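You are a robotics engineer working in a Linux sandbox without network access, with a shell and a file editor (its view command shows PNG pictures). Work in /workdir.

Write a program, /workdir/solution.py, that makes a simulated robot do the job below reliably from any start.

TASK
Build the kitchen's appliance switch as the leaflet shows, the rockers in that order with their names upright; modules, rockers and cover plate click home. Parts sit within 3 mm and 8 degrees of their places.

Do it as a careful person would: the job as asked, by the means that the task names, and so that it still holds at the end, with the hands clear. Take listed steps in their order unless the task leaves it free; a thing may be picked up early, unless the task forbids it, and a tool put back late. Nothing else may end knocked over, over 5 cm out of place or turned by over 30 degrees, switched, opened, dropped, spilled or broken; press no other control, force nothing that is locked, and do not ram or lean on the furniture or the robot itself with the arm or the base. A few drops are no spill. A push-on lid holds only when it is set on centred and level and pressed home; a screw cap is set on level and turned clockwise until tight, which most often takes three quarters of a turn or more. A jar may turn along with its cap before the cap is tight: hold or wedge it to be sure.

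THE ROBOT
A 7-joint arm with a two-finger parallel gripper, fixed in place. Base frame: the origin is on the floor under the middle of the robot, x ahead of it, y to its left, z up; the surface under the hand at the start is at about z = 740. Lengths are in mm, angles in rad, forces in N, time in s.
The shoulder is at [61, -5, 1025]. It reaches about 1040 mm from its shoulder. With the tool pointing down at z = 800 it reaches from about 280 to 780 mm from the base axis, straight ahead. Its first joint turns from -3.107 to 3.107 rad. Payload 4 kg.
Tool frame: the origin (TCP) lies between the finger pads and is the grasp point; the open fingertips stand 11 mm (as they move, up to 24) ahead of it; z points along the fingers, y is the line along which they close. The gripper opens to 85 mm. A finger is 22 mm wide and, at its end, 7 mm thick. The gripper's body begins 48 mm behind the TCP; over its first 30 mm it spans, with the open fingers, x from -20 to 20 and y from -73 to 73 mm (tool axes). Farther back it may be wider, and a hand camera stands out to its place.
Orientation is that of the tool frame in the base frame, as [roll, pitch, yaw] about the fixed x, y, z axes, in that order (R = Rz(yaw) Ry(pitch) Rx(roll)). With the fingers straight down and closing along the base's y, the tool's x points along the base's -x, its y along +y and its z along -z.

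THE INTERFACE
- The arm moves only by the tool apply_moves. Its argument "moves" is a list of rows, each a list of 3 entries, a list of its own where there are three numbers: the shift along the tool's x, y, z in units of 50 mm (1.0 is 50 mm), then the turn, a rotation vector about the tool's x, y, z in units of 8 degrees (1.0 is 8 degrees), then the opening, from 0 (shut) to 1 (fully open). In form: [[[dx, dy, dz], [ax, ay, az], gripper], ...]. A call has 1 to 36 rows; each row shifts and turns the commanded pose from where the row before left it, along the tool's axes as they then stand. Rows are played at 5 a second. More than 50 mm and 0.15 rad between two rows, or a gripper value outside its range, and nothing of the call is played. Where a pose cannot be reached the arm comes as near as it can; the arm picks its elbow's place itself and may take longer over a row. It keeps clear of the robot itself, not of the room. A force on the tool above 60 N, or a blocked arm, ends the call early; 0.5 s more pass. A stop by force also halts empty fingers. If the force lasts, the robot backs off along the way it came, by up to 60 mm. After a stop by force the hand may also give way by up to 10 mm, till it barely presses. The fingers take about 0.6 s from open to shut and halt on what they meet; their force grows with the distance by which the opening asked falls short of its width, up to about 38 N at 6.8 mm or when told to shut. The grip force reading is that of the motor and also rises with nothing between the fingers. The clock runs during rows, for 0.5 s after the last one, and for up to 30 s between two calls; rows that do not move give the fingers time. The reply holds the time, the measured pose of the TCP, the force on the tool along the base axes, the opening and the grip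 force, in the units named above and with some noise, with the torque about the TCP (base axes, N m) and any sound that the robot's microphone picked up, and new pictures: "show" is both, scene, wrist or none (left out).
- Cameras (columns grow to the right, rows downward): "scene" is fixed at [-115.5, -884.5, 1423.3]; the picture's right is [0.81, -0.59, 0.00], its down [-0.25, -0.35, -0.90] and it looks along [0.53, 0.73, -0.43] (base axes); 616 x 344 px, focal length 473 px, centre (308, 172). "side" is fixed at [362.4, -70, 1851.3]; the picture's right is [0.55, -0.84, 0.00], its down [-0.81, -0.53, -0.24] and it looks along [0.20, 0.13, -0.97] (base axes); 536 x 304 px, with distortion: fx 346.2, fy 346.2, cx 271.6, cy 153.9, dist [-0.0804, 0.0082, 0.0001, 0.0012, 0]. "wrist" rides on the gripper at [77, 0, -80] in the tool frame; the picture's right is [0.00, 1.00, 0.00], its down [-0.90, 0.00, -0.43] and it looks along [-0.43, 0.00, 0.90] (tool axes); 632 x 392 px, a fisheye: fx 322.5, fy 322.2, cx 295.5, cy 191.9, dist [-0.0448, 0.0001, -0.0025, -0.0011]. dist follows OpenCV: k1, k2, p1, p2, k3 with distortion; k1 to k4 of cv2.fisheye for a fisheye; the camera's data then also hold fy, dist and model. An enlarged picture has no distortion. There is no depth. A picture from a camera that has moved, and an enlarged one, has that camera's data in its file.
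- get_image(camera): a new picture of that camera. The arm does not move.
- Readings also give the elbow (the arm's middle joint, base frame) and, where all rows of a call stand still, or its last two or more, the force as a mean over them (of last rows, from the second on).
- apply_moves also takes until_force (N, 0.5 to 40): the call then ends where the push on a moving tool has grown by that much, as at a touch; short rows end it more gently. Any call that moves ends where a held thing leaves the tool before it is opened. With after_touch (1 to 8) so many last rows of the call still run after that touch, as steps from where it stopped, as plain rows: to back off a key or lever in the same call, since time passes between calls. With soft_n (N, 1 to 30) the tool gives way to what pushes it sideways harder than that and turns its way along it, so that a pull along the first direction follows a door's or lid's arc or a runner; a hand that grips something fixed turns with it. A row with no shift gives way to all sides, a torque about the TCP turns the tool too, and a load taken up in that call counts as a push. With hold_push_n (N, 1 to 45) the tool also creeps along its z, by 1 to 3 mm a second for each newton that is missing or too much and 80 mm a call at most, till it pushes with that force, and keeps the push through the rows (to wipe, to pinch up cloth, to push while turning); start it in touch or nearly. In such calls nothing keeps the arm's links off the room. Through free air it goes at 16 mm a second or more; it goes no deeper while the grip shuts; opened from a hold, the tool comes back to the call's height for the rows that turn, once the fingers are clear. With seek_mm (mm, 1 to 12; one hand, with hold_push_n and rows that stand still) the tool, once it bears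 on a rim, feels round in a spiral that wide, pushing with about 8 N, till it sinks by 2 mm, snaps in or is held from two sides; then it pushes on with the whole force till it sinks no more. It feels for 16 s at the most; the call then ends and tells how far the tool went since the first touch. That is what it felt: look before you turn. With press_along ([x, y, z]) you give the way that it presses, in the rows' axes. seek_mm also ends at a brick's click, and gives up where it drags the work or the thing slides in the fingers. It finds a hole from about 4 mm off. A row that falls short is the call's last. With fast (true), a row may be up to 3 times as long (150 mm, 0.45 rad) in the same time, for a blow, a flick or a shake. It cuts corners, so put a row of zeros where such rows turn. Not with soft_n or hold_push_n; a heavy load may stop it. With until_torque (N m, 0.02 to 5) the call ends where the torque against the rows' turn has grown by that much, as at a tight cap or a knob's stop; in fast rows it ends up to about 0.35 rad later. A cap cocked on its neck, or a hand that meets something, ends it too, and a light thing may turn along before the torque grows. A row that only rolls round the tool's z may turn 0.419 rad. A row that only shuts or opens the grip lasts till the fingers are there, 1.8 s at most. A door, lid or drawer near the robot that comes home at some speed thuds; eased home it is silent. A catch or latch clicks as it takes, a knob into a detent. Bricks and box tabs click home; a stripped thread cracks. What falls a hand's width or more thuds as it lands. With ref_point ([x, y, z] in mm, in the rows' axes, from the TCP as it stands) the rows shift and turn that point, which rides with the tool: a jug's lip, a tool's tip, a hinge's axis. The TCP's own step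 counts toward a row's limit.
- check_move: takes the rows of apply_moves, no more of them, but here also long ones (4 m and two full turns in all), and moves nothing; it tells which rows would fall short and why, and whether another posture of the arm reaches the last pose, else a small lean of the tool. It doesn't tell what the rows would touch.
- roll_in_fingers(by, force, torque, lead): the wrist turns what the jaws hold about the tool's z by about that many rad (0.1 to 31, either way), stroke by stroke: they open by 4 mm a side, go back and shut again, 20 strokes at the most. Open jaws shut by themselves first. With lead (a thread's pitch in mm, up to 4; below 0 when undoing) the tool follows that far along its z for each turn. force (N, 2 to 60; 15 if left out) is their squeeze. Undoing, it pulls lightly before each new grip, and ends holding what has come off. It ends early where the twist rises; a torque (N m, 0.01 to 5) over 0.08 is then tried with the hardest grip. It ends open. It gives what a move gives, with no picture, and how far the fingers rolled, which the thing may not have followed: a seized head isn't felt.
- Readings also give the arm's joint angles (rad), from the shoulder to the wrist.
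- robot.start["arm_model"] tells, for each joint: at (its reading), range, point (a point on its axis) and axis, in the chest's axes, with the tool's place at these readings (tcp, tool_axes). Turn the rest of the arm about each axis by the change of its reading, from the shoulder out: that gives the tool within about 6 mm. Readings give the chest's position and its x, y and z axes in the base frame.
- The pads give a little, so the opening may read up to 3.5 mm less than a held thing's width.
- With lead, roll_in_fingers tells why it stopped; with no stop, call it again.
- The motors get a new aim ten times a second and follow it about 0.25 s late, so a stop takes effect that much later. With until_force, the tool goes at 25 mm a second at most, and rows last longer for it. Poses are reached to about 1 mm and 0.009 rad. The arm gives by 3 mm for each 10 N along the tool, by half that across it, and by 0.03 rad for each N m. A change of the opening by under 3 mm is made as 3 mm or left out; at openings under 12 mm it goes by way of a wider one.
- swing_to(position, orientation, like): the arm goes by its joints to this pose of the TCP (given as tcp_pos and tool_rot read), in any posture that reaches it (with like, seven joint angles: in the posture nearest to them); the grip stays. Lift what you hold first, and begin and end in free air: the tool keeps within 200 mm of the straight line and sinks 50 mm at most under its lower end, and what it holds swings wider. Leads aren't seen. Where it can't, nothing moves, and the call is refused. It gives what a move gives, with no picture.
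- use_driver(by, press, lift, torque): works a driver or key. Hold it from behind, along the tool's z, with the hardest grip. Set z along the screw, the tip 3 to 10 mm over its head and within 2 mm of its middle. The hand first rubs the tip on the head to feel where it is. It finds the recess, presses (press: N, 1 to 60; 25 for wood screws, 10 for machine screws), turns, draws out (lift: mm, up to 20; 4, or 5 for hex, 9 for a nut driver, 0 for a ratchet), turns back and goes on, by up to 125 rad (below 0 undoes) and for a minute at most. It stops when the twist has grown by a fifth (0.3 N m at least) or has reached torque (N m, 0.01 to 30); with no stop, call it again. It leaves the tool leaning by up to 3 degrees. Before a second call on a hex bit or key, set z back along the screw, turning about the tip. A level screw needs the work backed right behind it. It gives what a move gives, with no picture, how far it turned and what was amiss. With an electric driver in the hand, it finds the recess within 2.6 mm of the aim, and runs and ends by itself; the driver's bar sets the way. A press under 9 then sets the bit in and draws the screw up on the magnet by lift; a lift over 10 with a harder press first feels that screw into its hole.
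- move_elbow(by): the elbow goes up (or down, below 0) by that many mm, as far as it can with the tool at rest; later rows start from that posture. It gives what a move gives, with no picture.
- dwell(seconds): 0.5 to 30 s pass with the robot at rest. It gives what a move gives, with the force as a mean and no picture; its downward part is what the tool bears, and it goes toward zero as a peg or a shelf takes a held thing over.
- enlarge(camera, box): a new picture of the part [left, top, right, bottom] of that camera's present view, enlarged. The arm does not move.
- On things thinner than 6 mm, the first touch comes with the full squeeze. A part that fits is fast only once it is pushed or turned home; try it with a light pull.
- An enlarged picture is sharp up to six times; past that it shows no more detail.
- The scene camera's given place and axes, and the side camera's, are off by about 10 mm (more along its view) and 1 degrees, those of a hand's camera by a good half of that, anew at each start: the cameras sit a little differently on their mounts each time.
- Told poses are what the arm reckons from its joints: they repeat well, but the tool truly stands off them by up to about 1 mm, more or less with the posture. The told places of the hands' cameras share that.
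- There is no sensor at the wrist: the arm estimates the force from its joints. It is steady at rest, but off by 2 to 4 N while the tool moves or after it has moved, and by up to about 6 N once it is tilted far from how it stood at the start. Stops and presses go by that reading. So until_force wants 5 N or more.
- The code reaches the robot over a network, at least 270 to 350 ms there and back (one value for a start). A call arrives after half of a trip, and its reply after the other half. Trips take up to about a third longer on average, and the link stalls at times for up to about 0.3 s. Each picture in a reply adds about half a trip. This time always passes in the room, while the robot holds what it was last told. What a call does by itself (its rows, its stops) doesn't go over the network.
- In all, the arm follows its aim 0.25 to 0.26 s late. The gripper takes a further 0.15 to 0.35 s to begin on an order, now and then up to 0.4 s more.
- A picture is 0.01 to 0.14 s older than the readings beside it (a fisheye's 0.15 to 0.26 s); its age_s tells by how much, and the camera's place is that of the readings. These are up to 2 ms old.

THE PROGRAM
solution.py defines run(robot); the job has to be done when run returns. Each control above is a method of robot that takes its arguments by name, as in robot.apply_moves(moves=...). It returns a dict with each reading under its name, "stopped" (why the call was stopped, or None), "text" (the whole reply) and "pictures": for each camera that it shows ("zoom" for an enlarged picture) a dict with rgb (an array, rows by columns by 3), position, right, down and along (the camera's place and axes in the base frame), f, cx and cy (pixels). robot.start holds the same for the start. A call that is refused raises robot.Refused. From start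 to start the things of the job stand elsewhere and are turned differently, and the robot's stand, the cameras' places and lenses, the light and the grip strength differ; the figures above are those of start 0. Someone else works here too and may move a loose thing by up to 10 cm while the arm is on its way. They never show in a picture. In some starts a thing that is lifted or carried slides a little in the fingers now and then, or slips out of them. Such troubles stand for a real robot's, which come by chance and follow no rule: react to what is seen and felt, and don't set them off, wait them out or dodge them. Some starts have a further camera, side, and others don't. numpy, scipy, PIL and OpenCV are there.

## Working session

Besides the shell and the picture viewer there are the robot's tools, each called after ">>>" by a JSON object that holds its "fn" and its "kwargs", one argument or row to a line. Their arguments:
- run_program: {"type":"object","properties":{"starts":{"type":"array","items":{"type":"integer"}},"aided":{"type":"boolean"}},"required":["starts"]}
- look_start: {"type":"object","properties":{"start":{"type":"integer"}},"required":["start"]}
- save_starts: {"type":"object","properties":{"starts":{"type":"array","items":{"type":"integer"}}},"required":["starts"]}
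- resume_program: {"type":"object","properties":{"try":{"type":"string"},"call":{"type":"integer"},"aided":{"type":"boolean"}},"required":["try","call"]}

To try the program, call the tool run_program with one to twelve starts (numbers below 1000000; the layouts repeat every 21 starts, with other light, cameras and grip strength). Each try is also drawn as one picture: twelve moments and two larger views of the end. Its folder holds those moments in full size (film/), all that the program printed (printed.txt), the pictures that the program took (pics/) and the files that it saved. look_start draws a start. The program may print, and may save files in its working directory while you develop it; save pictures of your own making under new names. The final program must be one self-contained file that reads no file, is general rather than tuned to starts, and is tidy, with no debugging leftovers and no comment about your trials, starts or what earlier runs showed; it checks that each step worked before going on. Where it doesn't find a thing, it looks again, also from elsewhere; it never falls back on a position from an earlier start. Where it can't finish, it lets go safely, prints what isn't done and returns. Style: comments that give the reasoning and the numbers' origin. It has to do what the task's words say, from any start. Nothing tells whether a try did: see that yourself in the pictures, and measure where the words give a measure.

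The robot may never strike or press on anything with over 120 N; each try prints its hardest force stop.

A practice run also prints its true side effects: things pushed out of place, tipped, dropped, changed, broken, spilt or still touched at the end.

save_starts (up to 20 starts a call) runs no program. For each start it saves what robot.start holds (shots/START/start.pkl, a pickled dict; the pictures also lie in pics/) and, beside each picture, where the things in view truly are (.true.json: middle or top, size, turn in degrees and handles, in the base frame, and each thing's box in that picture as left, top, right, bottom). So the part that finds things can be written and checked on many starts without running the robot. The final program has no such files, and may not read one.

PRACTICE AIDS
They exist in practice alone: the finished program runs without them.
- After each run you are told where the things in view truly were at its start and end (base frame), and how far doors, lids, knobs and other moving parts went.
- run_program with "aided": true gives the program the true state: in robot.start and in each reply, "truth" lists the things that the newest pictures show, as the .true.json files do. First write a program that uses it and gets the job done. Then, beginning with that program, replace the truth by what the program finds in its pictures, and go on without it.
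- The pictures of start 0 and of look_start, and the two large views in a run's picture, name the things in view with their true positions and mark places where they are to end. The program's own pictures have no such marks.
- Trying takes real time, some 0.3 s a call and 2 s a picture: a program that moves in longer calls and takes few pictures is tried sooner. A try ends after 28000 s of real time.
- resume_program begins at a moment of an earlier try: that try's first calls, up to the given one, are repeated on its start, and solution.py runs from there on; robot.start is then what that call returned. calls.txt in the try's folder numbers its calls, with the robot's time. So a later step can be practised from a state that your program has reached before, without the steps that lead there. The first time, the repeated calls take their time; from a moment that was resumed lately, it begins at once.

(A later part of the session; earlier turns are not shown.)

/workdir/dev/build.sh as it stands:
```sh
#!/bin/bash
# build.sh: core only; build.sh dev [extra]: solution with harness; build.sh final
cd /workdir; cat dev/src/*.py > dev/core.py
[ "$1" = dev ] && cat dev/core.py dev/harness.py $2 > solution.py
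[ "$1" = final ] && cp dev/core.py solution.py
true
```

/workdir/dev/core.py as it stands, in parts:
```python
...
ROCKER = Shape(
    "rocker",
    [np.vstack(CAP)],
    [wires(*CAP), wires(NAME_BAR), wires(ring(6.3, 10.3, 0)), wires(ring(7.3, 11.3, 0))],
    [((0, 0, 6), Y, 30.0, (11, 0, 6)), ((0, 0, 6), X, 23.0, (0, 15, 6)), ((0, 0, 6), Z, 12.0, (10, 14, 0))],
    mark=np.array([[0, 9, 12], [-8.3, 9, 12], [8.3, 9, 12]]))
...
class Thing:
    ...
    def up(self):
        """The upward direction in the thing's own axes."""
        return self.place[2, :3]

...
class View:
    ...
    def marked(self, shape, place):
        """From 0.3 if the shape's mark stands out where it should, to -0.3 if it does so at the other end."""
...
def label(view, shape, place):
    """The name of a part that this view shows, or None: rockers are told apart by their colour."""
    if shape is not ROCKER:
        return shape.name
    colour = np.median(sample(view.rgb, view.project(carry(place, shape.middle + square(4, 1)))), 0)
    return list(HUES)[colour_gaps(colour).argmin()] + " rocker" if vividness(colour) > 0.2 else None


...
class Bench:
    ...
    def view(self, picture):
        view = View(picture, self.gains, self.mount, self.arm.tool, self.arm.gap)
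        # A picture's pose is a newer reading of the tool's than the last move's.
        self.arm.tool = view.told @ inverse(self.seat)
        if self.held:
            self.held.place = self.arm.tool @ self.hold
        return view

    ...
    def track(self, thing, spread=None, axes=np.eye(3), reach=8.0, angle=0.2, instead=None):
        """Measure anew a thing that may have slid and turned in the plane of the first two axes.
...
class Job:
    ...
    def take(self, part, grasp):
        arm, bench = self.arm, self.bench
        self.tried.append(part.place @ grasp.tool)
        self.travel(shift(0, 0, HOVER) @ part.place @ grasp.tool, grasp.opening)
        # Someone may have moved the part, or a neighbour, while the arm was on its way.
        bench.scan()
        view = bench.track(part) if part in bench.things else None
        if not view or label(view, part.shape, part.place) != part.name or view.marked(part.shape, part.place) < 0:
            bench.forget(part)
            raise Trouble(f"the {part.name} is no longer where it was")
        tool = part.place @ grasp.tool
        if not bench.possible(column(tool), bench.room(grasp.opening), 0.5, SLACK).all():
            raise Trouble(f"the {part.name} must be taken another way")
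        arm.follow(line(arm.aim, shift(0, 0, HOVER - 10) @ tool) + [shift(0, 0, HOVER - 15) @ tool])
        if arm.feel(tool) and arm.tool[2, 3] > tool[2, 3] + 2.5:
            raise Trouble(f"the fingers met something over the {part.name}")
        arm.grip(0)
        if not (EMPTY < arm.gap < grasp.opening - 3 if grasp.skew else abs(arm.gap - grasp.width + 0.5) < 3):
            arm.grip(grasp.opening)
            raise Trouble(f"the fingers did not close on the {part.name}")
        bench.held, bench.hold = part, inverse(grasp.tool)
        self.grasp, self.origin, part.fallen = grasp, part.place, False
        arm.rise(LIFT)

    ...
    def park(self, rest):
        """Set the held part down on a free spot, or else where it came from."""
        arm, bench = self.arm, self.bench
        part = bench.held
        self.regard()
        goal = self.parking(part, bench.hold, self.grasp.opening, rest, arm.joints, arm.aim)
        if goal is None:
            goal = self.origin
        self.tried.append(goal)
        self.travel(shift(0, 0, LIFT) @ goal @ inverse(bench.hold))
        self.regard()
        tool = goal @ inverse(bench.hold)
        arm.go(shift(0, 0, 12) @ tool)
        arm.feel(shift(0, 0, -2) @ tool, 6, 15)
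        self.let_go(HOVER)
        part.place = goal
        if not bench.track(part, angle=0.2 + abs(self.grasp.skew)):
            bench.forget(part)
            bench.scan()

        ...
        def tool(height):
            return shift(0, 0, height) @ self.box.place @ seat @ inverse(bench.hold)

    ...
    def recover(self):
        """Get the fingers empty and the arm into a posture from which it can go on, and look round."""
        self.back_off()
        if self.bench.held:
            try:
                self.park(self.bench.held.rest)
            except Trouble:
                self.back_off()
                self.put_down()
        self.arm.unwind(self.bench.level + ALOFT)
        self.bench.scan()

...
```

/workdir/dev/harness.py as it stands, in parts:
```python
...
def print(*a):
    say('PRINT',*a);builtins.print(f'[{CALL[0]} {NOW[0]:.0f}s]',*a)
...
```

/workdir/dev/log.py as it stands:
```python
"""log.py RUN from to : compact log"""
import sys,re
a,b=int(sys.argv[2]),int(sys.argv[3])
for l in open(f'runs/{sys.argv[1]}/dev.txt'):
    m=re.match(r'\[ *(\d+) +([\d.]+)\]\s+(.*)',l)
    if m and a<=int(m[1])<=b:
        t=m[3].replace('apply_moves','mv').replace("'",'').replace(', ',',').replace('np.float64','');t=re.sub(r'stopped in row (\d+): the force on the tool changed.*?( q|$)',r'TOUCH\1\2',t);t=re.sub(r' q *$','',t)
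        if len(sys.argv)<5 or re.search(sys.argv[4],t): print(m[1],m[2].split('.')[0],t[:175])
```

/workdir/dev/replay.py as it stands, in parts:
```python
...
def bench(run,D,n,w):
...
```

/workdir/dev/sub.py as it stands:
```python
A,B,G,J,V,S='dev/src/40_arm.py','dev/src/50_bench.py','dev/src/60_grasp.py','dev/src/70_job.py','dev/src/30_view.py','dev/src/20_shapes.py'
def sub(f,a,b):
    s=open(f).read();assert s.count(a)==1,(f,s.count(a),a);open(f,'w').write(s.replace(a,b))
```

>>> {"fn": "run_program", "kwargs": {
  "starts": [16,17,19]
}}

```text
start 16: the program ran to its end; ended at 1886 s after 1022 calls; force stops 0; side effects: none; picture: runs/024_start16/film.png
truly, at the start (base frame, mm): grid frame middle [719.0, -185.0, 744.0], turned -85.0 degrees; switch module middle [553.0, -497.0, 752.0], turned -110.0 degrees; switch module middle [491.0, -380.0, 752.0], turned 0.0 degrees; switch module middle [479.0, -94.0, 752.0], turned 180.0 degrees; switch module middle [724.0, -340.0, 752.0], turned -8.0 degrees; switch module middle [551.0, -215.0, 752.0], turned 94.0 degrees; red hob rocker middle [502.0, 113.0, 746.0], turned 76.0 degrees; orange oven rocker middle [466.0, -21.0, 746.0], turned -53.0 degrees; blue fridge rocker middle [608.0, 168.0, 746.0], turned -3.0 degrees; green washer rocker middle [516.0, 363.0, 746.0], turned 71.0 degrees; yellow hood rocker middle [572.0, 118.0, 746.0], turned 98.0 degrees; steel cover plate middle [733.0, 103.0, 750.0], turned -22.0 degrees; appliance switch leaflet middle [322.0, -18.0, 873.0], turned 89.0 degrees
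truly, at the end (base frame, mm): grid frame middle [600.0, -30.0, 796.0], turned -90.0 degrees; switch module middle [600.0, 20.0, 794.0], turned -90.0 degrees; switch module middle [600.0, -5.0, 794.0], turned 90.0 degrees; switch module middle [600.0, -55.0, 794.0], turned -90.0 degrees; switch module middle [600.0, -30.0, 794.0], turned 90.0 degrees; switch module middle [600.0, -80.0, 794.0], turned 90.0 degrees; red hob rocker middle [600.0, -80.0, 815.0], turned 91.0 degrees; orange oven rocker middle [600.0, -55.0, 815.0], turned 90.0 degrees; blue fridge rocker middle [600.0, -30.0, 815.0], turned 90.0 degrees; green washer rocker middle [600.0, -5.0, 815.0], turned 91.0 degrees; yellow hood rocker middle [600.0, 20.0, 815.0], turned 90.0 degrees; steel cover plate middle [600.0, -30.0, 802.0], turned -90.0 degrees; appliance switch leaflet middle [322.0, -18.0, 873.0], turned 89.0 degrees
[94 189s] Trying again: the arm did not get there (stopped in row 14: the held thing left the tool; the commanded pose is now the measured one).
[209 390s] Trying again: the arm did not get there (stopped in row 8: the held thing left the tool; the commanded pose is now the measured one).
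[368 652s] Trying again: test drop of red rocker.
[406 720s] Trying again: the red rocker is no longer where it was.
[447 791s] Trying again: the red rocker is no longer where it was.
[454 806s] Trying again: the red rocker is no longer where it was.
[461 819s] Trying again: the red rocker is no longer where it was.
[515 914s] Trying again: test drop of orange rocker.
[589 1048s] Trying again: test drop of blue rocker.
[631 1126s] Trying again: the blue rocker is no longer where it was.
[686 1223s] Trying again: test drop of green rocker.
[725 1289s] Trying again: the arm did not get there (stopped in row 8: the held thing left the tool; the commanded pose is now the measured one).
[765 1357s] Trying again: test drop of yellow rocker.
[806 1426s] Trying again: the yellow rocker is no longer where it was.
[908 1599s] Trying again: test drop of cover.
[971 1793s] Trying again: no cover can be found.
[1022 1886s] The switch is built.
calls 1022 t 1885.8 cpu 321

start 17: the program ran to its end; ended at 1450 s after 811 calls; force stops 0; side effects: none; picture: runs/024_start17/film.png
truly, at the start (base frame, mm): grid frame middle [686.0, -276.0, 744.0], turned 106.0 degrees; switch module middle [801.0, -75.0, 752.0], turned 120.0 degrees; switch module middle [561.0, -328.0, 752.0], turned -137.0 degrees; switch module middle [384.0, -201.0, 752.0], turned -124.0 degrees; switch module middle [415.0, -320.0, 752.0], turned 112.0 degrees; switch module middle [532.0, -133.0, 752.0], turned -72.0 degrees; red hob rocker middle [736.0, 95.0, 746.0], turned -156.0 degrees; orange oven rocker middle [638.0, 479.0, 746.0], turned 55.0 degrees; blue fridge rocker middle [562.0, 242.0, 746.0], turned 16.0 degrees; green washer rocker middle [464.0, 341.0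, 746.0], turned 134.0 degrees; yellow hood rocker middle [477.0, 134.0, 746.0], turned -49.0 degrees; steel cover plate middle [805.0, 231.0, 750.0], turned 75.0 degrees
truly, at the end (base frame, mm): grid frame middle [600.0, 71.0, 796.0], turned 90.0 degrees; switch module middle [600.0, 46.0, 794.0], turned 90.0 degrees; switch module middle [600.0, 96.0, 794.0], turned -90.0 degrees; switch module middle [600.0, 71.0, 794.0], turned -90.0 degrees; switch module middle [600.0, 121.0, 794.0], turned 90.0 degrees; switch module middle [600.0, 21.0, 794.0], turned -90.0 degrees; red hob rocker middle [600.0, 21.0, 815.0], turned 90.0 degrees; orange oven rocker middle [600.0, 46.0, 815.0], turned 90.0 degrees; blue fridge rocker middle [600.0, 71.0, 815.0], turned 90.0 degrees; green washer rocker middle [600.0, 96.0, 815.0], turned 91.0 degrees; yellow hood rocker middle [600.0, 121.0, 815.0], turned 90.0 degrees; steel cover plate middle [554.0, -204.0, 750.0], turned 48.0 degrees; appliance switch leaflet middle [304.0, 73.0, 873.0], turned 90.0 degrees
[331 598s] Trying again: test drop of red rocker.
[387 695s] Trying again: the red rocker is no longer where it was.
[471 826s] Trying again: test drop of orange rocker.
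[525 921s] Trying again: test drop of blue rocker.
[580 1017s] Trying again: test drop of green rocker.
[637 1133s] Trying again: test drop of yellow rocker.
[677 1209s] Trying again: the yellow rocker is no longer where it was.
[748 1330s] Trying again: test drop of cover.
[774 1383s] Trying again: the fingers did not close on the cover.
[783 1399s] Trying again: the fingers did not close on the cover.
[793 1419s] Trying again: the fingers did not close on the cover.
[802 1434s] Trying again: the fingers did not close on the cover.
[811 1450s] Trying again: the fingers did not close on the cover.
[811 1450s] stopped
calls 811 t 1449.5 cpu 194

start 19: the program ran to its end; ended at 1678 s after 897 calls; force stops 0; side effects: none; picture: runs/024_start19/film.png
truly, at the start (base frame, mm): grid frame middle [496.0, 348.0, 744.0], turned -87.0 degrees; switch module middle [476.0, 511.0, 752.0], turned -170.0 degrees; switch module middle [531.0, 199.0, 752.0], turned 55.0 degrees; switch module middle [605.0, 318.0, 752.0], turned 64.0 degrees; switch module middle [725.0, 137.0, 752.0], turned -135.0 degrees; switch module middle [708.0, 216.0, 752.0], turned 45.0 degrees; red hob rocker middle [678.0, -48.0, 746.0], turned 171.0 degrees; orange oven rocker middle [560.0, -204.0, 746.0], turned -93.0 degrees; blue fridge rocker middle [476.0, -111.0, 746.0], turned -137.0 degrees; green washer rocker middle [653.0, -273.0, 746.0], turned -43.0 degrees; yellow hood rocker middle [709.0, 6.0, 746.0], turned -138.0 degrees; steel cover plate middle [459.0, 69.0, 750.0], turned -50.0 degrees
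truly, at the end (base frame, mm): grid frame middle [600.0, 80.0, 796.0], turned -90.0 degrees; switch module middle [600.0, 30.0, 794.0], turned 90.0 degrees; switch module middle [600.0, 55.0, 794.0], turned 90.0 degrees; switch module middle [600.0, 80.0, 794.0], turned 90.0 degrees; switch module middle [600.0, 105.0, 794.0], turned -90.0 degrees; switch module middle [600.0, 130.0, 794.0], turned 90.0 degrees; red hob rocker middle [600.0, 130.0, 815.0], turned -90.0 degrees; orange oven rocker middle [600.0, 105.0, 815.0], turned -90.0 degrees; blue fridge rocker middle [600.0, 80.0, 815.0], turned -89.0 degrees; green washer rocker middle [600.0, 55.0, 815.0], turned -90.0 degrees; yellow hood rocker middle [600.0, 30.0, 815.0], turned -90.0 degrees; steel cover plate middle [577.0, 292.0, 750.0], turned 10.0 degrees
[369 665s] Trying again: test drop of red rocker.
[439 790s] Trying again: test drop of orange rocker.
[462 838s] Trying again: the orange rocker is no longer where it was.
[518 944s] Trying again: test drop of blue rocker.
[594 1082s] Trying again: test drop of green rocker.
[641 1166s] Trying again: the green rocker is no longer where it was.
[714 1307s] Trying again: test drop of yellow rocker.
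[726 1333s] Trying again: the yellow rocker is no longer where it was.
[739 1357s] Trying again: the yellow rocker is no longer where it was.
[827 1515s] Trying again: test drop of cover.
[852 1576s] Trying again: the fingers did not close on the cover.
[864 1605s] Trying again: the fingers did not close on the cover.
[877 1634s] Trying again: the fingers did not close on the cover.
[888 1661s] Trying again: the fingers did not close on the cover.
[897 1678s] Trying again: the fingers did not close on the cover.
[897 1678s] stopped
calls 897 t 1677.5 cpu 241
```

```bash
cd /workdir && python dev/log.py 024_start17 748 784 'track|PRINT|reloc|recog|tilt|DROP|fallen|mv 1 ' | cut -c1-150; echo; python dev/log.py 024_start19 827 853 'track|PRINT|reloc|recog|tilt|DROP|fallen|mv 1 '| cut -c1-150; echo; python dev/log.py 024_start16 368 470 'track|PRINT|reloc|recog|tilt|DROP|fallen'| cut -c1-130
```

```text
748 1330 mv 1  tcp [650.8,45.8,899.8] F [-0.7,-0.8,-0.9] gap 0.0 39.5  
748 1330 DROP cover [-24.8,-51.2,45.5]
748 1330 PRINT Trying again: test drop of cover.
749 1331 mv 1  tcp [650.8,45.8,899.8] F [-0.6,-0.7,-0.8] gap 0.0 39.2  
751 1331 recognise [frame,cover] [715.0,58.0] -> cover [713.1,54.5,761.7,179.9,0.3,83.7] 0.8 3.78
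751 1331 relocation cover (cost,(0.08),w,58.0,lean,0) 2.08
755 1345 track cover True moved [1.1,-0.29,1.42] [0.5,0.4,-0.1] 0.69 1.05
758 1353 mv 1  tcp [713.0,55.4,763.1] F [-1.5,-0.3,2.4] gap 57.9 51.6  
759 1354 mv 1  tcp [712.1,55.7,787.4] F [-0.8,-0.1,-0.2] gap 57.9 51.8  
760 1354 track cover True moved [-0.97,-0.37,0.16] [0.3,0.4,-0.4] 0.67 1.11
762 1360 track cover True moved [-0.18,0.52,0.15] [-0.2,0.2,-0.1] 0.72 0.46
763 1362 mv 1  tcp [560.0,-200.1,774.0] F [-1.7,-0.1,-0.6] gap 57.9 51.8  
765 1365 mv 1  tcp [559.9,-199.9,763.5] F [-0.3,-0.4,2.9] gap 71.7 0.1  
767 1367 track cover True moved [-0.87,-0.49,0.06] [0.2,0.4,0.0] 0.71 0.43
767 1367 relocation cover (cost,(1.83),w,25.5,lean,26) 2.69
770 1374 track cover True moved [0.34,-0.63,0.17] [-0.0,-0.4,1.0] 0.69 1.07
773 1381 mv 1  tcp [614.9,-147.3,770.5] F [-0.4,-2.3,0.1] gap 3.3 47.0  
774 1383 mv 1  tcp [613.9,-148.5,767.7] F [-0.7,-0.7,0.6] gap 39.9 0.0  
774 1383 PRINT Trying again: the fingers did not close on the cover.
776 1384 relocation cover (cost,(2.23),w,25.5,lean,26) 2.64
779 1390 track cover True moved [-9.63,0.02,-0.75] [-0.1,0.0,-0.1] 0.8 0.42
782 1397 mv 1  tcp [506.4,-266.7,769.9] F [0.6,-2.7,3.6] gap 3.3 47.0  
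783 1398 mv 1  tcp [506.5,-266.0,768.0] F [-0.1,-1.8,0.0] gap 39.9 0.1  
783 1398 PRINT Trying again: the fingers did not close on the cover.

827 1514 mv 1  tcp [654.1,110.6,900.0] F [1.4,-0.8,-0.1] gap 0.0 31.2  
827 1514 DROP cover [-31.7,53.0,45.5]
827 1514 PRINT Trying again: test drop of cover.
828 1515 mv 1  tcp [654.1,110.6,900.1] F [1.5,-0.8,-0.1] gap 0.0 31.5  
830 1515 tilted cover [714.0,148.0,754.0] None 0.87 7.49
830 1515 recognise [frame,cover] [714.0,148.0] -> cover [713.8,143.4,757.8,179.7,-0.5,106.2] None 11.52
830 1515 relocation cover (cost,(0.08),w,58.0,lean,1) 2.41
833 1532 track cover True moved [-0.05,-1.89,-1.49] [-0.1,-0.6,0.3] 0.63 1.17
836 1541 mv 1  tcp [712.2,142.2,761.8] F [1.3,0.2,-1.0] gap 58.0 40.8  
838 1542 track cover True moved [0.6,0.63,-1.04] [0.3,-0.2,-0.4] 0.62 1.18
840 1549 track cover True moved [-0.08,-0.39,0.03] [-0.5,-0.1,0.1] 0.61 1.23
841 1552 mv 1  tcp [521.3,280.0,773.2] F [1.4,0.2,-0.8] gap 58.0 40.6  
843 1555 mv 1  tcp [520.4,279.4,761.3] F [1.8,1.0,1.2] gap 72.0 0.1  
845 1557 track cover True moved [-1.25,-0.16,-0.51] [-0.1,0.1,0.3] 0.66 1.1
845 1557 relocation cover (cost,(1.54),w,25.5,lean,45) 4.46
848 1567 track cover True moved [1.06,0.35,0.11] [-0.3,0.0,-0.0] 0.81 0.42
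851 1574 mv 1  tcp [444.3,278.0,767.2] F [0.6,1.3,2.2] gap 3.2 35.8  
852 1575 mv 1  tcp [444.3,278.0,765.7] F [0.6,0.7,1.5] gap 40.0 0.0  
852 1575 PRINT Trying again: the fingers did not close on the cover.

368 652 DROP red rocker [-39.7,-12.5,22.0]
368 652 PRINT Trying again: test drop of red rocker.
371 653 recognise [module,rocker] [798.0,-77.0] -> red rocker [799.4,-77.0,753.2,-179.8,0.2,175.3] 0.76 2.96
371 653 relocation red rocker (cost,(0.33),w,30.0,lean,10) 2.51
374 664 track red rocker True moved [-1.5,-0.85,0.05] [-0.0,0.3,0.0] 0.8 0.42
379 672 track red rocker True moved [-0.28,-0.01,0.95] [-0.6,0.3,-0.4] 0.71 0.42
381 676 track red rocker True moved [-0.32,0.22,0.44] [0.0,-0.3,-0.0] 0.66 0.89
386 684 track red rocker True moved [-0.0,-0.58,-1.01] [-0.0,0.2,0.0] 0.79 0.39
386 684 relocation red rocker (cost,(1.45),w,23.0,lean,45) 1.28
389 690 track red rocker True moved [-0.71,-1.26,-0.21] [-0.1,-0.2,-0.2] 0.82 0.39
394 698 track red rocker True moved [-0.61,-0.73,1.31] [-0.4,-0.4,0.6] 0.83 0.35
397 706 track red rocker True moved [-0.17,0.16,2.25] [8.7,-0.1,0.0] 0.91 0.35
402 713 track red rocker True moved [-0.03,-0.74,-4.5] [-0.1,0.1,-0.0] 0.96 0.35
402 713 relocation red rocker (cost,(1.45),w,23.0,lean,45) 0.2
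406 719 track red rocker True moved [-0.29,0.06,1.21] [0.1,0.0,0.1] 0.87 0.35
406 719 PRINT Trying again: the red rocker is no longer where it was.
409 722 recognise [module,rocker] [521.0,-228.0] -> red rocker [520.2,-230.5,755.9,89.8,-0.1,0.3] 0.93 2.63
409 722 relocation red rocker (cost,(1.45),w,23.0,lean,45) 0.22
413 734 track red rocker True moved [-0.41,0.28,-0.61] [0.0,-1.1,-0.2] 0.82 0.36
418 742 track red rocker True moved [-0.54,3.28,-4.19] [15.4,0.5,0.2] 0.95 0.36
420 745 track red rocker True moved [0.31,0.19,0.08] [0.2,0.0,-0.0] 0.95 0.35
425 752 track red rocker False moved [0.0,0.0,0.0] [0.0,0.0,0.0] 0.19 0.9
427 752 recognise [rocker] [520.0,-263.0] -> red rocker [520.1,-262.8,753.1,-179.8,-0.0,179.5] 0.84 1.29
427 752 relocation red rocker (cost,(1.45),w,23.0,lean,45) 0.23
430 761 track red rocker True moved [-0.44,-1.56,-0.05] [-0.2,-0.0,0.0] 0.8 0.37
435 769 track red rocker True moved [-0.17,0.73,0.22] [-1.2,-0.2,-0.7] 0.84 0.36
438 777 track red rocker True moved [-0.17,-0.01,2.4] [9.3,0.1,0.0] 0.85 0.36
443 784 track red rocker True moved [-1.95,-0.88,-3.04] [-0.0,-0.4,-0.0] 0.96 0.39
443 784 relocation red rocker (cost,(1.45),w,23.0,lean,45) 0.22
447 790 track red rocker True moved [-0.13,0.35,0.84] [0.0,-0.2,0.1] 0.88 0.37
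447 790 PRINT Trying again: the red rocker is no longer where it was.
450 793 recognise [module,rocker] [526.0,-272.0] -> red rocker [525.1,-272.5,755.7,90.1,-0.1,-19.5] 0.94 2.82
450 793 relocation red rocker (cost,(1.45),w,23.0,lean,45) 0.24
454 806 track red rocker True moved [-0.56,0.49,0.1] [-0.0,-0.0,-0.0] 0.97 0.42
454 806 PRINT Trying again: the red rocker is no longer where it was.
457 808 recognise [rocker] [522.0,-276.0] -> red rocker [524.7,-272.3,755.7,-90.0,0.1,160.4] 0.91 1.35
457 808 relocation red rocker (cost,(1.62),w,23.0,lean,35) 0.24
461 818 track red rocker True moved [-0.19,-0.14,0.75] [0.1,-0.1,0.0] 0.88 0.38
461 818 PRINT Trying again: the red rocker is no longer where it was.
464 821 recognise [module,rocker] [526.0,-273.0] -> red rocker [525.1,-272.7,756.0,90.0,-0.1,-19.5] 0.95 2.77
464 821 relocation red rocker (cost,(1.62),w,23.0,lean,55) 0.59
467 831 track red rocker True moved [-0.54,0.2,-0.23] [0.1,-0.1,0.1] 0.96 0.39
```

```bash
cd /workdir && cat > /tmp/e.py <<'E'
import sys;sys.path.insert(0,'dev')
from sub import *
sub(J,'''        if not view or label(view, part.shape, part.place) != part.name or view.marked(part.shape, part.place) < 0:
''','''        if (not view or label(view, part.shape, part.place) != part.name
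                or (part.up[2] > 0.95 and view.marked(part.shape, part.place) < 0)):
''')
sub(J,'''        if not bench.track(part, angle=0.2 + abs(self.grasp.skew)):
''','''        # Which way a rocker's name reads shows only once it is upright, so then it is recognised afresh.
        unread = part.shape is ROCKER and goal[2, 2] > 0.95 > self.origin[2, 2]
        if unread or not bench.track(part, angle=0.2 + abs(self.grasp.skew)):
''')
E
python /tmp/e.py; dev/build.sh dev; cat > dev/res.py <<'E'
"""res.py RUNPREFIX : per-start summary from dev.txt"""
import sys,glob,re,collections
for pre in sys.argv[1:]:
  for f in sorted(glob.glob(f'runs/{pre}_*/dev.txt')):
    L=open(f).read();P=re.findall(r'PRINT (.*)',L)
    F=[float(x) for x in re.findall(r'F \[[^,]*, [^,]*, ([-\d.]+)\]',L)]
    print(f.split('/')[1],P[-1][:40],'maxF',max(F),'put_down',L.count('> put_down'),'press',L.count('> press'),dict(collections.Counter(re.sub(r'.*left the tool.*','slip',p[14:60] if 'left' not in p else p) for p in P[:-1])))
E
ls runs/016_start13; head -c 600 runs/016_start13/calls.txt
```

```text
calls.txt
dev.txt
film
film.png
log.pkl
pics
printed.txt
solution.py
1 5.7 s apply_moves
2 6.0 s get_image
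3 6.6 s enlarge
4 7.8 s enlarge
5 12.1 s apply_moves
6 12.4 s get_image
7 13.1 s enlarge
8 19.6 s apply_moves
9 21.1 s move_elbow
10 21.5 s get_image
11 22.1 s enlarge
12 27.5 s apply_moves
13 27.8 s get_image
14 28.4 s enlarge
15 29.7 s enlarge
16 33.0 s apply_moves
17 33.4 s get_image
18 37.6 s apply_moves
19 37.9 s enlarge
20 41.5 s apply_moves
21 41.8 s enlarge
22 45.8 s apply_moves
23 47.5 s move_elbow
24 47.8 s enlarge
25 49.7 s apply_moves
26 53.2 s apply_moves
27 54.4 s apply_moves
28 58.3 s apply_moves
29 58.6 s get_image
30 60.3 s enlarge
31 62.9
```

>>> {"fn": "run_program", "kwargs": {
  "starts": [200,201,202,203,204,205,206,207,208,209,210,211]
}}

```text
start 200: the program ran to its end; ended at 1013 s after 551 calls; force stops 0; side effects: none; picture: runs/025_start200/film.png
truly, at the start (base frame, mm): grid frame middle [484.0, 512.0, 744.0], turned -104.0 degrees; switch module middle [524.0, 349.0, 752.0], turned -48.0 degrees; switch module middle [472.0, 115.0, 752.0], turned 79.0 degrees; switch module middle [539.0, 188.0, 752.0], turned 1.0 degrees; switch module middle [700.0, 453.0, 752.0], turned 128.0 degrees; switch module middle [751.0, 560.0, 752.0], turned 159.0 degrees; red hob rocker middle [701.0, -89.0, 746.0], turned 88.0 degrees; orange oven rocker middle [415.0, -30.0, 746.0], turned 118.0 degrees; blue fridge rocker middle [790.0, -257.0, 746.0], turned -155.0 degrees; green washer rocker middle [534.0, 71.0, 746.0], turned -20.0 degrees; yellow hood rocker middle [639.0, -83.0, 746.0], turned 171.0 degrees; steel cover plate middle [585.0, -266.0, 750.0], turned 9.0 degrees
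truly, at the end (base frame, mm): grid frame middle [650.0, 129.0, 796.0], turned -90.0 degrees; switch module middle [650.0, 154.0, 794.0], turned -90.0 degrees; switch module middle [650.0, 179.0, 794.0], turned 90.0 degrees; switch module middle [650.0, 129.0, 794.0], turned -90.0 degrees; switch module middle [650.0, 104.0, 794.0], turned 90.0 degrees; switch module middle [650.0, 79.0, 794.0], turned 90.0 degrees; red hob rocker middle [650.0, 179.0, 815.0], turned -90.0 degrees; orange oven rocker middle [650.0, 154.0, 815.0], turned -90.0 degrees; blue fridge rocker middle [650.0, 129.0, 815.0], turned -90.0 degrees; green washer rocker middle [650.0, 104.0, 815.0], turned -90.0 degrees; yellow hood rocker middle [650.0, 79.0, 815.0], turned -90.0 degrees; steel cover plate middle [650.0, 130.0, 802.0], turned 90.0 degrees; appliance switch leaflet middle [899.0, 73.0, 873.0], turned -89.0 degrees
[254 482s] Trying again: the arm did not get there (stopped in row 5: the held thing left the tool; the commanded pose is now the measured one).
[284 534s] Trying again: the arm did not get there (stopped in row 18: the held thing left the tool; the commanded pose is now the measured one).
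[551 1013s] The switch is built.
calls 551 t 1012.8 cpu 102

start 201: the program ran to its end; ended at 931 s after 505 calls; force stops 0; side effects: none; picture: runs/025_start201/film.png
truly, at the start (base frame, mm): grid frame middle [512.0, 320.0, 744.0], turned -49.0 degrees; switch module middle [633.0, 546.0, 752.0], turned -43.0 degrees; switch module middle [807.0, 568.0, 752.0], turned -110.0 degrees; switch module middle [478.0, 536.0, 752.0], turned 126.0 degrees; switch module middle [769.0, 134.0, 752.0], turned -65.0 degrees; switch module middle [724.0, 321.0, 752.0], turned -3.0 degrees; red hob rocker middle [540.0, 84.0, 746.0], turned -41.0 degrees; orange oven rocker middle [664.0, 311.0, 746.0], turned 65.0 degrees; blue fridge rocker middle [786.0, 1.0, 746.0], turned -59.0 degrees; green washer rocker middle [610.0, -141.0, 746.0], turned -176.0 degrees; yellow hood rocker middle [650.0, -84.0, 746.0], turned 92.0 degrees; steel cover plate middle [801.0, -166.0, 750.0], turned 150.0 degrees
truly, at the end (base frame, mm): grid frame middle [650.0, 130.0, 796.0], turned -90.0 degrees; switch module middle [650.0, 130.0, 794.0], turned -90.0 degrees; switch module middle [650.0, 80.0, 794.0], turned -90.0 degrees; switch module middle [650.0, 105.0, 794.0], turned 90.0 degrees; switch module middle [650.0, 180.0, 794.0], turned -90.0 degrees; switch module middle [650.0, 155.0, 794.0], turned -90.0 degrees; red hob rocker middle [650.0, 180.0, 815.0], turned -90.0 degrees; orange oven rocker middle [650.0, 155.0, 815.0], turned -90.0 degrees; blue fridge rocker middle [650.0, 130.0, 815.0], turned -90.0 degrees; green washer rocker middle [650.0, 105.0, 815.0], turned -90.0 degrees; yellow hood rocker middle [650.0, 80.0,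 815.0], turned -90.0 degrees; steel cover plate middle [650.0, 130.0, 802.0], turned -90.0 degrees; appliance switch leaflet middle [942.0, 145.0, 873.0], turned -90.0 degrees
[134 268s] Trying again: the arm did not get there (stopped in row 6: the held thing left the tool; the commanded pose is now the measured one).
[392 735s] Trying again: the arm did not get there (stopped in row 6: the held thing left the tool; the commanded pose is now the measured one).
[505 930s] The switch is built.
calls 505 t 930.3 cpu 103

start 202: the program ran to its end; ended at 961 s after 535 calls; force stops 0; side effects: none; picture: runs/025_start202/film.png
truly, at the start (base frame, mm): grid frame middle [651.0, -350.0, 744.0], turned 35.0 degrees; switch module middle [518.0, 86.0, 752.0], turned 95.0 degrees; switch module middle [577.0, -58.0, 752.0], turned 8.0 degrees; switch module middle [429.0, -212.0, 752.0], turned -22.0 degrees; switch module middle [834.0, -2.0, 752.0], turned -11.0 degrees; switch module middle [505.0, -81.0, 752.0], turned 35.0 degrees; red hob rocker middle [539.0, 384.0, 746.0], turned -116.0 degrees; orange oven rocker middle [569.0, 229.0, 746.0], turned 10.0 degrees; blue fridge rocker middle [668.0, 338.0, 746.0], turned -30.0 degrees; green washer rocker middle [557.0, 461.0, 746.0], turned 25.0 degrees; yellow hood rocker middle [726.0, 403.0, 746.0], turned 153.0 degrees; steel cover plate middle [823.0, 228.0, 750.0], turned 89.0 degrees; appliance switch leaflet middle [359.0, 116.0, 873.0], turned 89.0 degrees
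truly, at the end (base frame, mm): grid frame middle [650.0, 120.0, 796.0], turned 90.0 degrees; switch module middle [650.0, 70.0, 794.0], turned 90.0 degrees; switch module middle [650.0, 95.0, 794.0], turned 90.0 degrees; switch module middle [650.0, 170.0, 794.0], turned 90.0 degrees; switch module middle [650.0, 120.0, 794.0], turned -90.0 degrees; switch module middle [650.0, 145.0, 794.0], turned 90.0 degrees; red hob rocker middle [650.0, 70.0, 815.0], turned 90.0 degrees; orange oven rocker middle [650.0, 95.0, 815.0], turned 89.0 degrees; blue fridge rocker middle [650.0, 120.0, 815.0], turned 90.0 degrees; green washer rocker middle [650.0, 145.0, 815.0], turned 90.0 degrees; yellow hood rocker middle [650.0, 170.0, 815.0], turned 90.0 degrees; steel cover plate middle [650.0, 120.0, 802.0], turned 90.0 degrees; appliance switch leaflet middle [359.0, 116.0, 873.0], turned 89.0 degrees
[88 187s] Trying again: the arm did not get there (stopped in row 5: the held thing left the tool; the commanded pose is now the measured one).
[535 960s] The switch is built.
calls 535 t 960.0 cpu 116

start 203: the program ran to its end; ended at 870 s after 474 calls; force stops 0; side effects: none; picture: runs/025_start203/film.png
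truly, at the start (base frame, mm): grid frame middle [709.0, -179.0, 744.0], turned 83.0 degrees; switch module middle [837.0, -120.0, 752.0], turned 102.0 degrees; switch module middle [531.0, -207.0, 752.0], turned -174.0 degrees; switch module middle [501.0, -121.0, 752.0], turned 100.0 degrees; switch module middle [452.0, -305.0, 752.0], turned 141.0 degrees; switch module middle [540.0, -369.0, 752.0], turned -41.0 degrees; red hob rocker middle [736.0, 66.0, 746.0], turned -38.0 degrees; orange oven rocker middle [634.0, 349.0, 746.0], turned 75.0 degrees; blue fridge rocker middle [372.0, 413.0, 746.0], turned 35.0 degrees; green washer rocker middle [452.0, 207.0, 746.0], turned -43.0 degrees; yellow hood rocker middle [510.0, 118.0, 746.0], turned 31.0 degrees; steel cover plate middle [590.0, 243.0, 750.0], turned -166.0 degrees; appliance switch leaflet middle [308.0, 48.0, 873.0], turned 88.0 degrees
truly, at the end (base frame, mm): grid frame middle [600.0, 70.0, 796.0], turned 90.0 degrees; switch module middle [600.0, 70.0, 794.0], turned -90.0 degrees; switch module middle [600.0, 45.0, 794.0], turned -90.0 degrees; switch module middle [600.0, 20.0, 794.0], turned 90.0 degrees; switch module middle [600.0, 95.0, 794.0], turned -90.0 degrees; switch module middle [600.0, 120.0, 794.0], turned 90.0 degrees; red hob rocker middle [600.0, 20.0, 815.0], turned 90.0 degrees; orange oven rocker middle [600.0, 45.0, 815.0], turned 90.0 degrees; blue fridge rocker middle [600.0, 70.0, 815.0], turned 90.0 degrees; green washer rocker middle [600.0, 95.0, 815.0], turned 90.0 degrees; yellow hood rocker middle [600.0, 120.0, 815.0], turned 90.0 degrees; steel cover plate middle [600.0, 70.0, 802.0], turned 90.0 degrees; appliance switch leaflet middle [308.0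, 48.0, 873.0], turned 88.0 degrees
[126 256s] Trying again: the fingers did not close on the module.
[474 870s] The switch is built.
calls 474 t 869.7 cpu 91

start 204: the program ran to its end; ended at 916 s after 506 calls; force stops 0; side effects: none; picture: runs/025_start204/film.png
truly, at the start (base frame, mm): grid frame middle [533.0, 517.0, 744.0], turned -13.0 degrees; switch module middle [804.0, 390.0, 752.0], turned -27.0 degrees; switch module middle [679.0, 620.0, 752.0], turned 169.0 degrees; switch module middle [490.0, 419.0, 752.0], turned 121.0 degrees; switch module middle [686.0, 428.0, 752.0], turned -76.0 degrees; switch module middle [429.0, 239.0, 752.0], turned 27.0 degrees; red hob rocker middle [704.0, 149.0, 746.0], turned 48.0 degrees; orange oven rocker middle [604.0, -212.0, 746.0], turned 55.0 degrees; blue fridge rocker middle [462.0, -1.0, 746.0], turned -42.0 degrees; green washer rocker middle [552.0, -135.0, 746.0], turned 89.0 degrees; yellow hood rocker middle [664.0, -125.0, 746.0], turned 160.0 degrees; steel cover plate middle [424.0, 122.0, 750.0], turned -31.0 degrees
truly, at the end (base frame, mm): grid frame middle [600.0, 180.0, 796.0], turned -90.0 degrees; switch module middle [600.0, 180.0, 794.0], turned -90.0 degrees; switch module middle [600.0, 130.0, 794.0], turned 90.0 degrees; switch module middle [600.0, 205.0, 794.0], turned 90.0 degrees; switch module middle [600.0, 230.0, 794.0], turned -90.0 degrees; switch module middle [600.0, 155.0, 794.0], turned -90.0 degrees; red hob rocker middle [600.0, 230.0, 815.0], turned -90.0 degrees; orange oven rocker middle [600.0, 205.0, 815.0], turned -90.0 degrees; blue fridge rocker middle [600.0, 180.0, 815.0], turned -90.0 degrees; green washer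 rocker middle [600.0, 155.0, 815.0], turned -90.0 degrees; yellow hood rocker middle [600.0, 130.0, 815.0], turned -90.0 degrees; steel cover plate middle [600.0, 180.0, 802.0], turned -90.0 degrees; appliance switch leaflet middle [868.0, 102.0, 873.0], turned -91.0 degrees
[312 563s] Trying again: the arm did not get there (stopped in row 9: the held thing left the tool; the commanded pose is now the measured one).
[325 593s] Trying again: the fingers did not close on the module.
[506 915s] The switch is built.
calls 506 t 915.0 cpu 105

start 205: the program ran to its end; ended at 865 s after 470 calls; force stops 0; side effects: none; picture: runs/025_start205/film.png
truly, at the start (base frame, mm): grid frame middle [719.0, -185.0, 744.0], turned -85.0 degrees; switch module middle [553.0, -497.0, 752.0], turned -110.0 degrees; switch module middle [491.0, -380.0, 752.0], turned 0.0 degrees; switch module middle [479.0, -94.0, 752.0], turned 180.0 degrees; switch module middle [724.0, -340.0, 752.0], turned -8.0 degrees; switch module middle [551.0, -215.0, 752.0], turned 94.0 degrees; red hob rocker middle [502.0, 113.0, 746.0], turned 76.0 degrees; orange oven rocker middle [466.0, -21.0, 746.0], turned -53.0 degrees; blue fridge rocker middle [608.0, 168.0, 746.0], turned -3.0 degrees; green washer rocker middle [516.0, 363.0, 746.0], turned 71.0 degrees; yellow hood rocker middle [572.0, 118.0, 746.0], turned 98.0 degrees; steel cover plate middle [733.0, 103.0, 750.0], turned -22.0 degrees; appliance switch leaflet middle [322.0, -18.0, 873.0], turned 89.0 degrees
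truly, at the end (base frame, mm): grid frame middle [600.0, -30.0, 796.0], turned -90.0 degrees; switch module middle [600.0, 20.0, 794.0], turned -90.0 degrees; switch module middle [600.0, -5.0, 794.0], turned 90.0 degrees; switch module middle [600.0, -55.0, 794.0], turned -90.0 degrees; switch module middle [600.0, -30.0, 794.0], turned 90.0 degrees; switch module middle [600.0, -80.0, 794.0], turned 90.0 degrees; red hob rocker middle [600.0, -80.0, 815.0], turned 90.0 degrees; orange oven rocker middle [600.0, -55.0, 815.0], turned 90.0 degrees; blue fridge rocker middle [600.0, -30.0, 815.0], turned 90.0 degrees; green washer rocker middle [600.0, -5.0, 815.0], turned 90.0 degrees; yellow hood rocker middle [600.0, 20.0, 815.0], turned 89.0 degrees; steel cover plate middle [600.0, -30.0, 802.0], turned -90.0 degrees; appliance switch leaflet middle [322.0, -18.0, 873.0], turned 89.0 degrees
[470 864s] The switch is built.
calls 470 t 864.0 cpu 93

start 206: the program ran to its end; ended at 929 s after 509 calls; force stops 0; side effects: none; picture: runs/025_start206/film.png
truly, at the start (base frame, mm): grid frame middle [686.0, -276.0, 744.0], turned 106.0 degrees; switch module middle [801.0, -75.0, 752.0], turned 120.0 degrees; switch module middle [561.0, -328.0, 752.0], turned -137.0 degrees; switch module middle [384.0, -201.0, 752.0], turned -124.0 degrees; switch module middle [415.0, -320.0, 752.0], turned 112.0 degrees; switch module middle [532.0, -133.0, 752.0], turned -72.0 degrees; red hob rocker middle [736.0, 95.0, 746.0], turned -156.0 degrees; orange oven rocker middle [638.0, 479.0, 746.0], turned 55.0 degrees; blue fridge rocker middle [562.0, 242.0, 746.0], turned 16.0 degrees; green washer rocker middle [464.0, 341.0,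 746.0], turned 134.0 degrees; yellow hood rocker middle [477.0, 134.0, 746.0], turned -49.0 degrees; steel cover plate middle [805.0, 231.0, 750.0], turned 75.0 degrees; appliance switch leaflet middle [304.0, 73.0, 873.0], turned 90.0 degrees
truly, at the end (base frame, mm): grid frame middle [600.0, 71.0, 796.0], turned 90.0 degrees; switch module middle [600.0, 46.0, 794.0], turned 90.0 degrees; switch module middle [600.0, 96.0, 794.0], turned -90.0 degrees; switch module middle [600.0, 71.0, 794.0], turned -90.0 degrees; switch module middle [600.0, 121.0, 794.0], turned 90.0 degrees; switch module middle [600.0, 21.0, 794.0], turned -90.0 degrees; red hob rocker middle [600.0, 21.0, 815.0], turned 90.0 degrees; orange oven rocker middle [600.0, 46.0, 815.0], turned 91.0 degrees; blue fridge rocker middle [600.0, 71.0, 815.0], turned 90.0 degrees; green washer rocker middle [600.0, 96.0, 815.0], turned 90.0 degrees; yellow hood rocker middle [600.0, 121.0, 815.0], turned 91.0 degrees; steel cover plate middle [600.0, 70.0, 802.0], turned 90.0 degrees; appliance switch leaflet middle [304.0, 73.0, 873.0], turned 90.0 degrees
[129 261s] Trying again: the arm did not get there (stopped in row 1: the held thing left the tool; the commanded pose is now the measured one).
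[509 928s] The switch is built.
calls 509 t 928.4 cpu 100

start 207: the program ran to its end; ended at 1038 s after 571 calls; force stops 0; side effects: none; picture: runs/025_start207/film.png
truly, at the start (base frame, mm): grid frame middle [615.0, -95.0, 744.0], turned -91.0 degrees; switch module middle [697.0, -14.0, 752.0], turned -176.0 degrees; switch module middle [722.0, 115.0, 752.0], turned -51.0 degrees; switch module middle [522.0, -82.0, 752.0], turned -68.0 degrees; switch module middle [456.0, -246.0, 752.0], turned 167.0 degrees; switch module middle [519.0, 86.0, 752.0], turned 168.0 degrees; red hob rocker middle [416.0, 385.0, 746.0], turned 7.0 degrees; orange oven rocker middle [587.0, 555.0, 746.0], turned -127.0 degrees; blue fridge rocker middle [792.0, 362.0, 746.0], turned 163.0 degrees; green washer rocker middle [738.0, 271.0, 746.0], turned -77.0 degrees; yellow hood rocker middle [730.0, 430.0, 746.0], turned 32.0 degrees; steel cover plate middle [500.0, 486.0, 750.0], turned 97.0 degrees; appliance switch leaflet middle [347.0, 120.0, 873.0], turned 85.0 degrees
truly, at the end (base frame, mm): grid frame middle [600.0, 171.0, 796.0], turned -90.0 degrees; switch module middle [600.0, 146.0, 794.0], turned -90.0 degrees; switch module middle [600.0, 196.0, 794.0], turned -90.0 degrees; switch module middle [600.0, 171.0, 794.0], turned -90.0 degrees; switch module middle [600.0, 221.0, 794.0], turned -90.0 degrees; switch module middle [600.0, 121.0, 794.0], turned -90.0 degrees; red hob rocker middle [600.0, 121.0, 815.0], turned 90.0 degrees; orange oven rocker middle [600.0, 146.0, 815.0], turned 90.0 degrees; blue fridge rocker middle [600.0, 171.0, 815.0], turned 90.0 degrees; green washer rocker middle [600.0, 196.0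, 815.0], turned 90.0 degrees; yellow hood rocker middle [600.0, 221.0, 815.0], turned 90.0 degrees; steel cover plate middle [600.0, 170.0, 802.0], turned 90.0 degrees; appliance switch leaflet middle [347.0, 120.0, 873.0], turned 85.0 degrees
[295 552s] Trying again: the module is no longer where it was.
[463 846s] Trying again: the green rocker must be taken another way.
[571 1037s] The switch is built.
calls 571 t 1037.1 cpu 107

start 208: the program ran to its end; ended at 916 s after 522 calls; force stops 0; side effects: none; picture: runs/025_start208/film.png
truly, at the start (base frame, mm): grid frame middle [496.0, 348.0, 744.0], turned -87.0 degrees; switch module middle [476.0, 511.0, 752.0], turned -170.0 degrees; switch module middle [531.0, 199.0, 752.0], turned 55.0 degrees; switch module middle [605.0, 318.0, 752.0], turned 64.0 degrees; switch module middle [725.0, 137.0, 752.0], turned -135.0 degrees; switch module middle [708.0, 216.0, 752.0], turned 45.0 degrees; red hob rocker middle [678.0, -48.0, 746.0], turned 171.0 degrees; orange oven rocker middle [560.0, -204.0, 746.0], turned -93.0 degrees; blue fridge rocker middle [476.0, -111.0, 746.0], turned -137.0 degrees; green washer rocker middle [653.0, -273.0, 746.0], turned -43.0 degrees; yellow hood rocker middle [709.0, 6.0, 746.0], turned -138.0 degrees; steel cover plate middle [458.0, 69.0, 750.0], turned -50.0 degrees
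truly, at the end (base frame, mm): grid frame middle [600.0, 80.0, 796.0], turned -90.0 degrees; switch module middle [600.0, 30.0, 794.0], turned 90.0 degrees; switch module middle [600.0, 55.0, 794.0], turned 90.0 degrees; switch module middle [600.0, 105.0, 794.0], turned 90.0 degrees; switch module middle [600.0, 80.0, 794.0], turned -90.0 degrees; switch module middle [600.0, 130.0, 794.0], turned 90.0 degrees; red hob rocker middle [600.0, 130.0, 815.0], turned -90.0 degrees; orange oven rocker middle [600.0, 105.0, 815.0], turned -90.0 degrees; blue fridge rocker middle [600.0, 80.0, 815.0], turned -90.0 degrees; green washer rocker middle [600.0, 55.0, 815.0], turned -90.0 degrees; yellow hood rocker middle [600.0, 30.0, 815.0], turned -90.0 degrees; steel cover plate middle [600.0, 80.0, 802.0], turned -90.0 degrees; appliance switch leaflet middle [896.0, 70.0, 873.0], turned -90.0 degrees
[522 915s] The switch is built.
calls 522 t 915.2 cpu 92

start 209: the program ran to its end; ended at 962 s after 534 calls; force stops 0; side effects: none; picture: runs/025_start209/film.png
truly, at the start (base frame, mm): grid frame middle [451.0, 547.0, 744.0], turned 136.0 degrees; switch module middle [713.0, 320.0, 752.0], turned 157.0 degrees; switch module middle [450.0, 240.0, 752.0], turned 147.0 degrees; switch module middle [740.0, 219.0, 752.0], turned 39.0 degrees; switch module middle [488.0, 388.0, 752.0], turned 76.0 degrees; switch module middle [649.0, 395.0, 752.0], turned 48.0 degrees; red hob rocker middle [659.0, -237.0, 746.0], turned -31.0 degrees; orange oven rocker middle [573.0, 15.0, 746.0], turned -160.0 degrees; blue fridge rocker middle [758.0, -195.0, 746.0], turned -95.0 degrees; green washer rocker middle [725.0, -2.0, 746.0],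 turned -123.0 degrees; yellow hood rocker middle [509.0, 23.0, 746.0], turned 122.0 degrees; steel cover plate middle [519.0, -82.0, 750.0], turned 161.0 degrees
truly, at the end (base frame, mm): grid frame middle [601.0, 180.0, 796.0], turned 90.0 degrees; switch module middle [601.0, 180.0, 794.0], turned 90.0 degrees; switch module middle [601.0, 205.0, 794.0], turned 90.0 degrees; switch module middle [601.0, 230.0, 794.0], turned 90.0 degrees; switch module middle [601.0, 130.0, 794.0], turned 90.0 degrees; switch module middle [601.0, 155.0, 794.0], turned 90.0 degrees; red hob rocker middle [601.0, 230.0, 815.0], turned -91.0 degrees; orange oven rocker middle [601.0, 205.0, 815.0], turned -90.0 degrees; blue fridge rocker middle [601.0, 180.0, 815.0], turned -90.0 degrees; green washer rocker middle [601.0, 155.0, 815.0], turned -90.0 degrees; yellow hood rocker middle [601.0, 130.0, 815.0], turned -90.0 degrees; steel cover plate middle [600.0, 180.0, 802.0], turned -90.0 degrees; appliance switch leaflet middle [890.0, 168.0, 873.0], turned -90.0 degrees
[534 961s] The switch is built.
calls 534 t 961.3 cpu 96

start 210: the program ran to its end; ended at 908 s after 509 calls; force stops 0; side effects: none; picture: runs/025_start210/film.png
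truly, at the start (base frame, mm): grid frame middle [480.0, 233.0, 744.0], turned -173.0 degrees; switch module middle [573.0, 418.0, 752.0], turned -108.0 degrees; switch module middle [878.0, 377.0, 752.0], turned -47.0 degrees; switch module middle [653.0, 314.0, 752.0], turned -33.0 degrees; switch module middle [748.0, 222.0, 752.0], turned -82.0 degrees; switch module middle [714.0, 569.0, 752.0], turned -51.0 degrees; red hob rocker middle [598.0, -104.0, 746.0], turned 101.0 degrees; orange oven rocker middle [555.0, 52.0, 746.0], turned 160.0 degrees; blue fridge rocker middle [681.0, -341.0, 746.0], turned -13.0 degrees; green washer rocker middle [480.0, 13.0, 746.0], turned 112.0 degrees; yellow hood rocker middle [795.0, 103.0, 746.0], turned -156.0 degrees; steel cover plate middle [623.0, -169.0, 750.0], turned 2.0 degrees
truly, at the end (base frame, mm): grid frame middle [650.0, 80.0, 796.0], turned 90.0 degrees; switch module middle [650.0, 80.0, 794.0], turned -90.0 degrees; switch module middle [651.0, 55.0, 794.0], turned -90.0 degrees; switch module middle [650.0, 105.0, 794.0], turned -90.0 degrees; switch module middle [650.0, 130.0, 794.0], turned -90.0 degrees; switch module middle [651.0, 30.0, 794.0], turned -90.0 degrees; red hob rocker middle [650.0, 130.0, 815.0], turned -90.0 degrees; orange oven rocker middle [650.0, 105.0, 815.0], turned -90.0 degrees; blue fridge rocker middle [650.0, 80.0, 815.0], turned -90.0 degrees; green washer rocker middle [651.0, 55.0, 815.0], turned -89.0 degrees; yellow hood rocker middle [651.0, 30.0, 815.0], turned -90.0 degrees; steel cover plate middle [650.0, 80.0, 802.0], turned 90.0 degrees; appliance switch leaflet middle [942.0, 89.0, 873.0], turned -89.0 degrees
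[509 907s] The switch is built.
calls 509 t 907.1 cpu 87

start 211: the program ran to its end; ended at 1016 s after 554 calls; force stops 0; side effects: none; picture: runs/025_start211/film.png
truly, at the start (base frame, mm): grid frame middle [819.0, -1.0, 744.0], turned -94.0 degrees; switch module middle [460.0, 76.0, 752.0], turned 40.0 degrees; switch module middle [544.0, -92.0, 752.0], turned -123.0 degrees; switch module middle [486.0, 318.0, 752.0], turned 81.0 degrees; switch module middle [558.0, -11.0, 752.0], turned -29.0 degrees; switch module middle [481.0, 158.0, 752.0], turned 36.0 degrees; red hob rocker middle [523.0, 419.0, 746.0], turned -10.0 degrees; orange oven rocker middle [468.0, 528.0, 746.0], turned -34.0 degrees; blue fridge rocker middle [742.0, 286.0, 746.0], turned -155.0 degrees; green washer rocker middle [285.0, 548.0, 746.0], turned -25.0 degrees; yellow hood rocker middle [475.0, 599.0, 746.0], turned 86.0 degrees; steel cover plate middle [697.0, 525.0, 750.0], turned -80.0 degrees; appliance switch leaflet middle [308.0, 251.0, 873.0], turned 91.0 degrees
truly, at the end (base frame, mm): grid frame middle [600.0, 270.0, 796.0], turned -90.0 degrees; switch module middle [600.0, 245.0, 794.0], turned 90.0 degrees; switch module middle [600.0, 320.0, 794.0], turned -90.0 degrees; switch module middle [600.0, 220.0, 794.0], turned 90.0 degrees; switch module middle [600.0, 270.0, 794.0], turned 90.0 degrees; switch module middle [600.0, 295.0, 794.0], turned -90.0 degrees; red hob rocker middle [600.0, 220.0, 815.0], turned 90.0 degrees; orange oven rocker middle [600.0, 245.0, 815.0], turned 90.0 degrees; blue fridge rocker middle [600.0, 270.0, 815.0], turned 90.0 degrees; green washer rocker middle [600.0, 295.0, 815.0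], turned 90.0 degrees; yellow hood rocker middle [600.0, 320.0, 815.0], turned 90.0 degrees; steel cover plate middle [600.0, 270.0, 802.0], turned -90.0 degrees; appliance switch leaflet middle [308.0, 251.0, 873.0], turned 91.0 degrees
[554 1015s] The switch is built.
calls 554 t 1015.2 cpu 105
```

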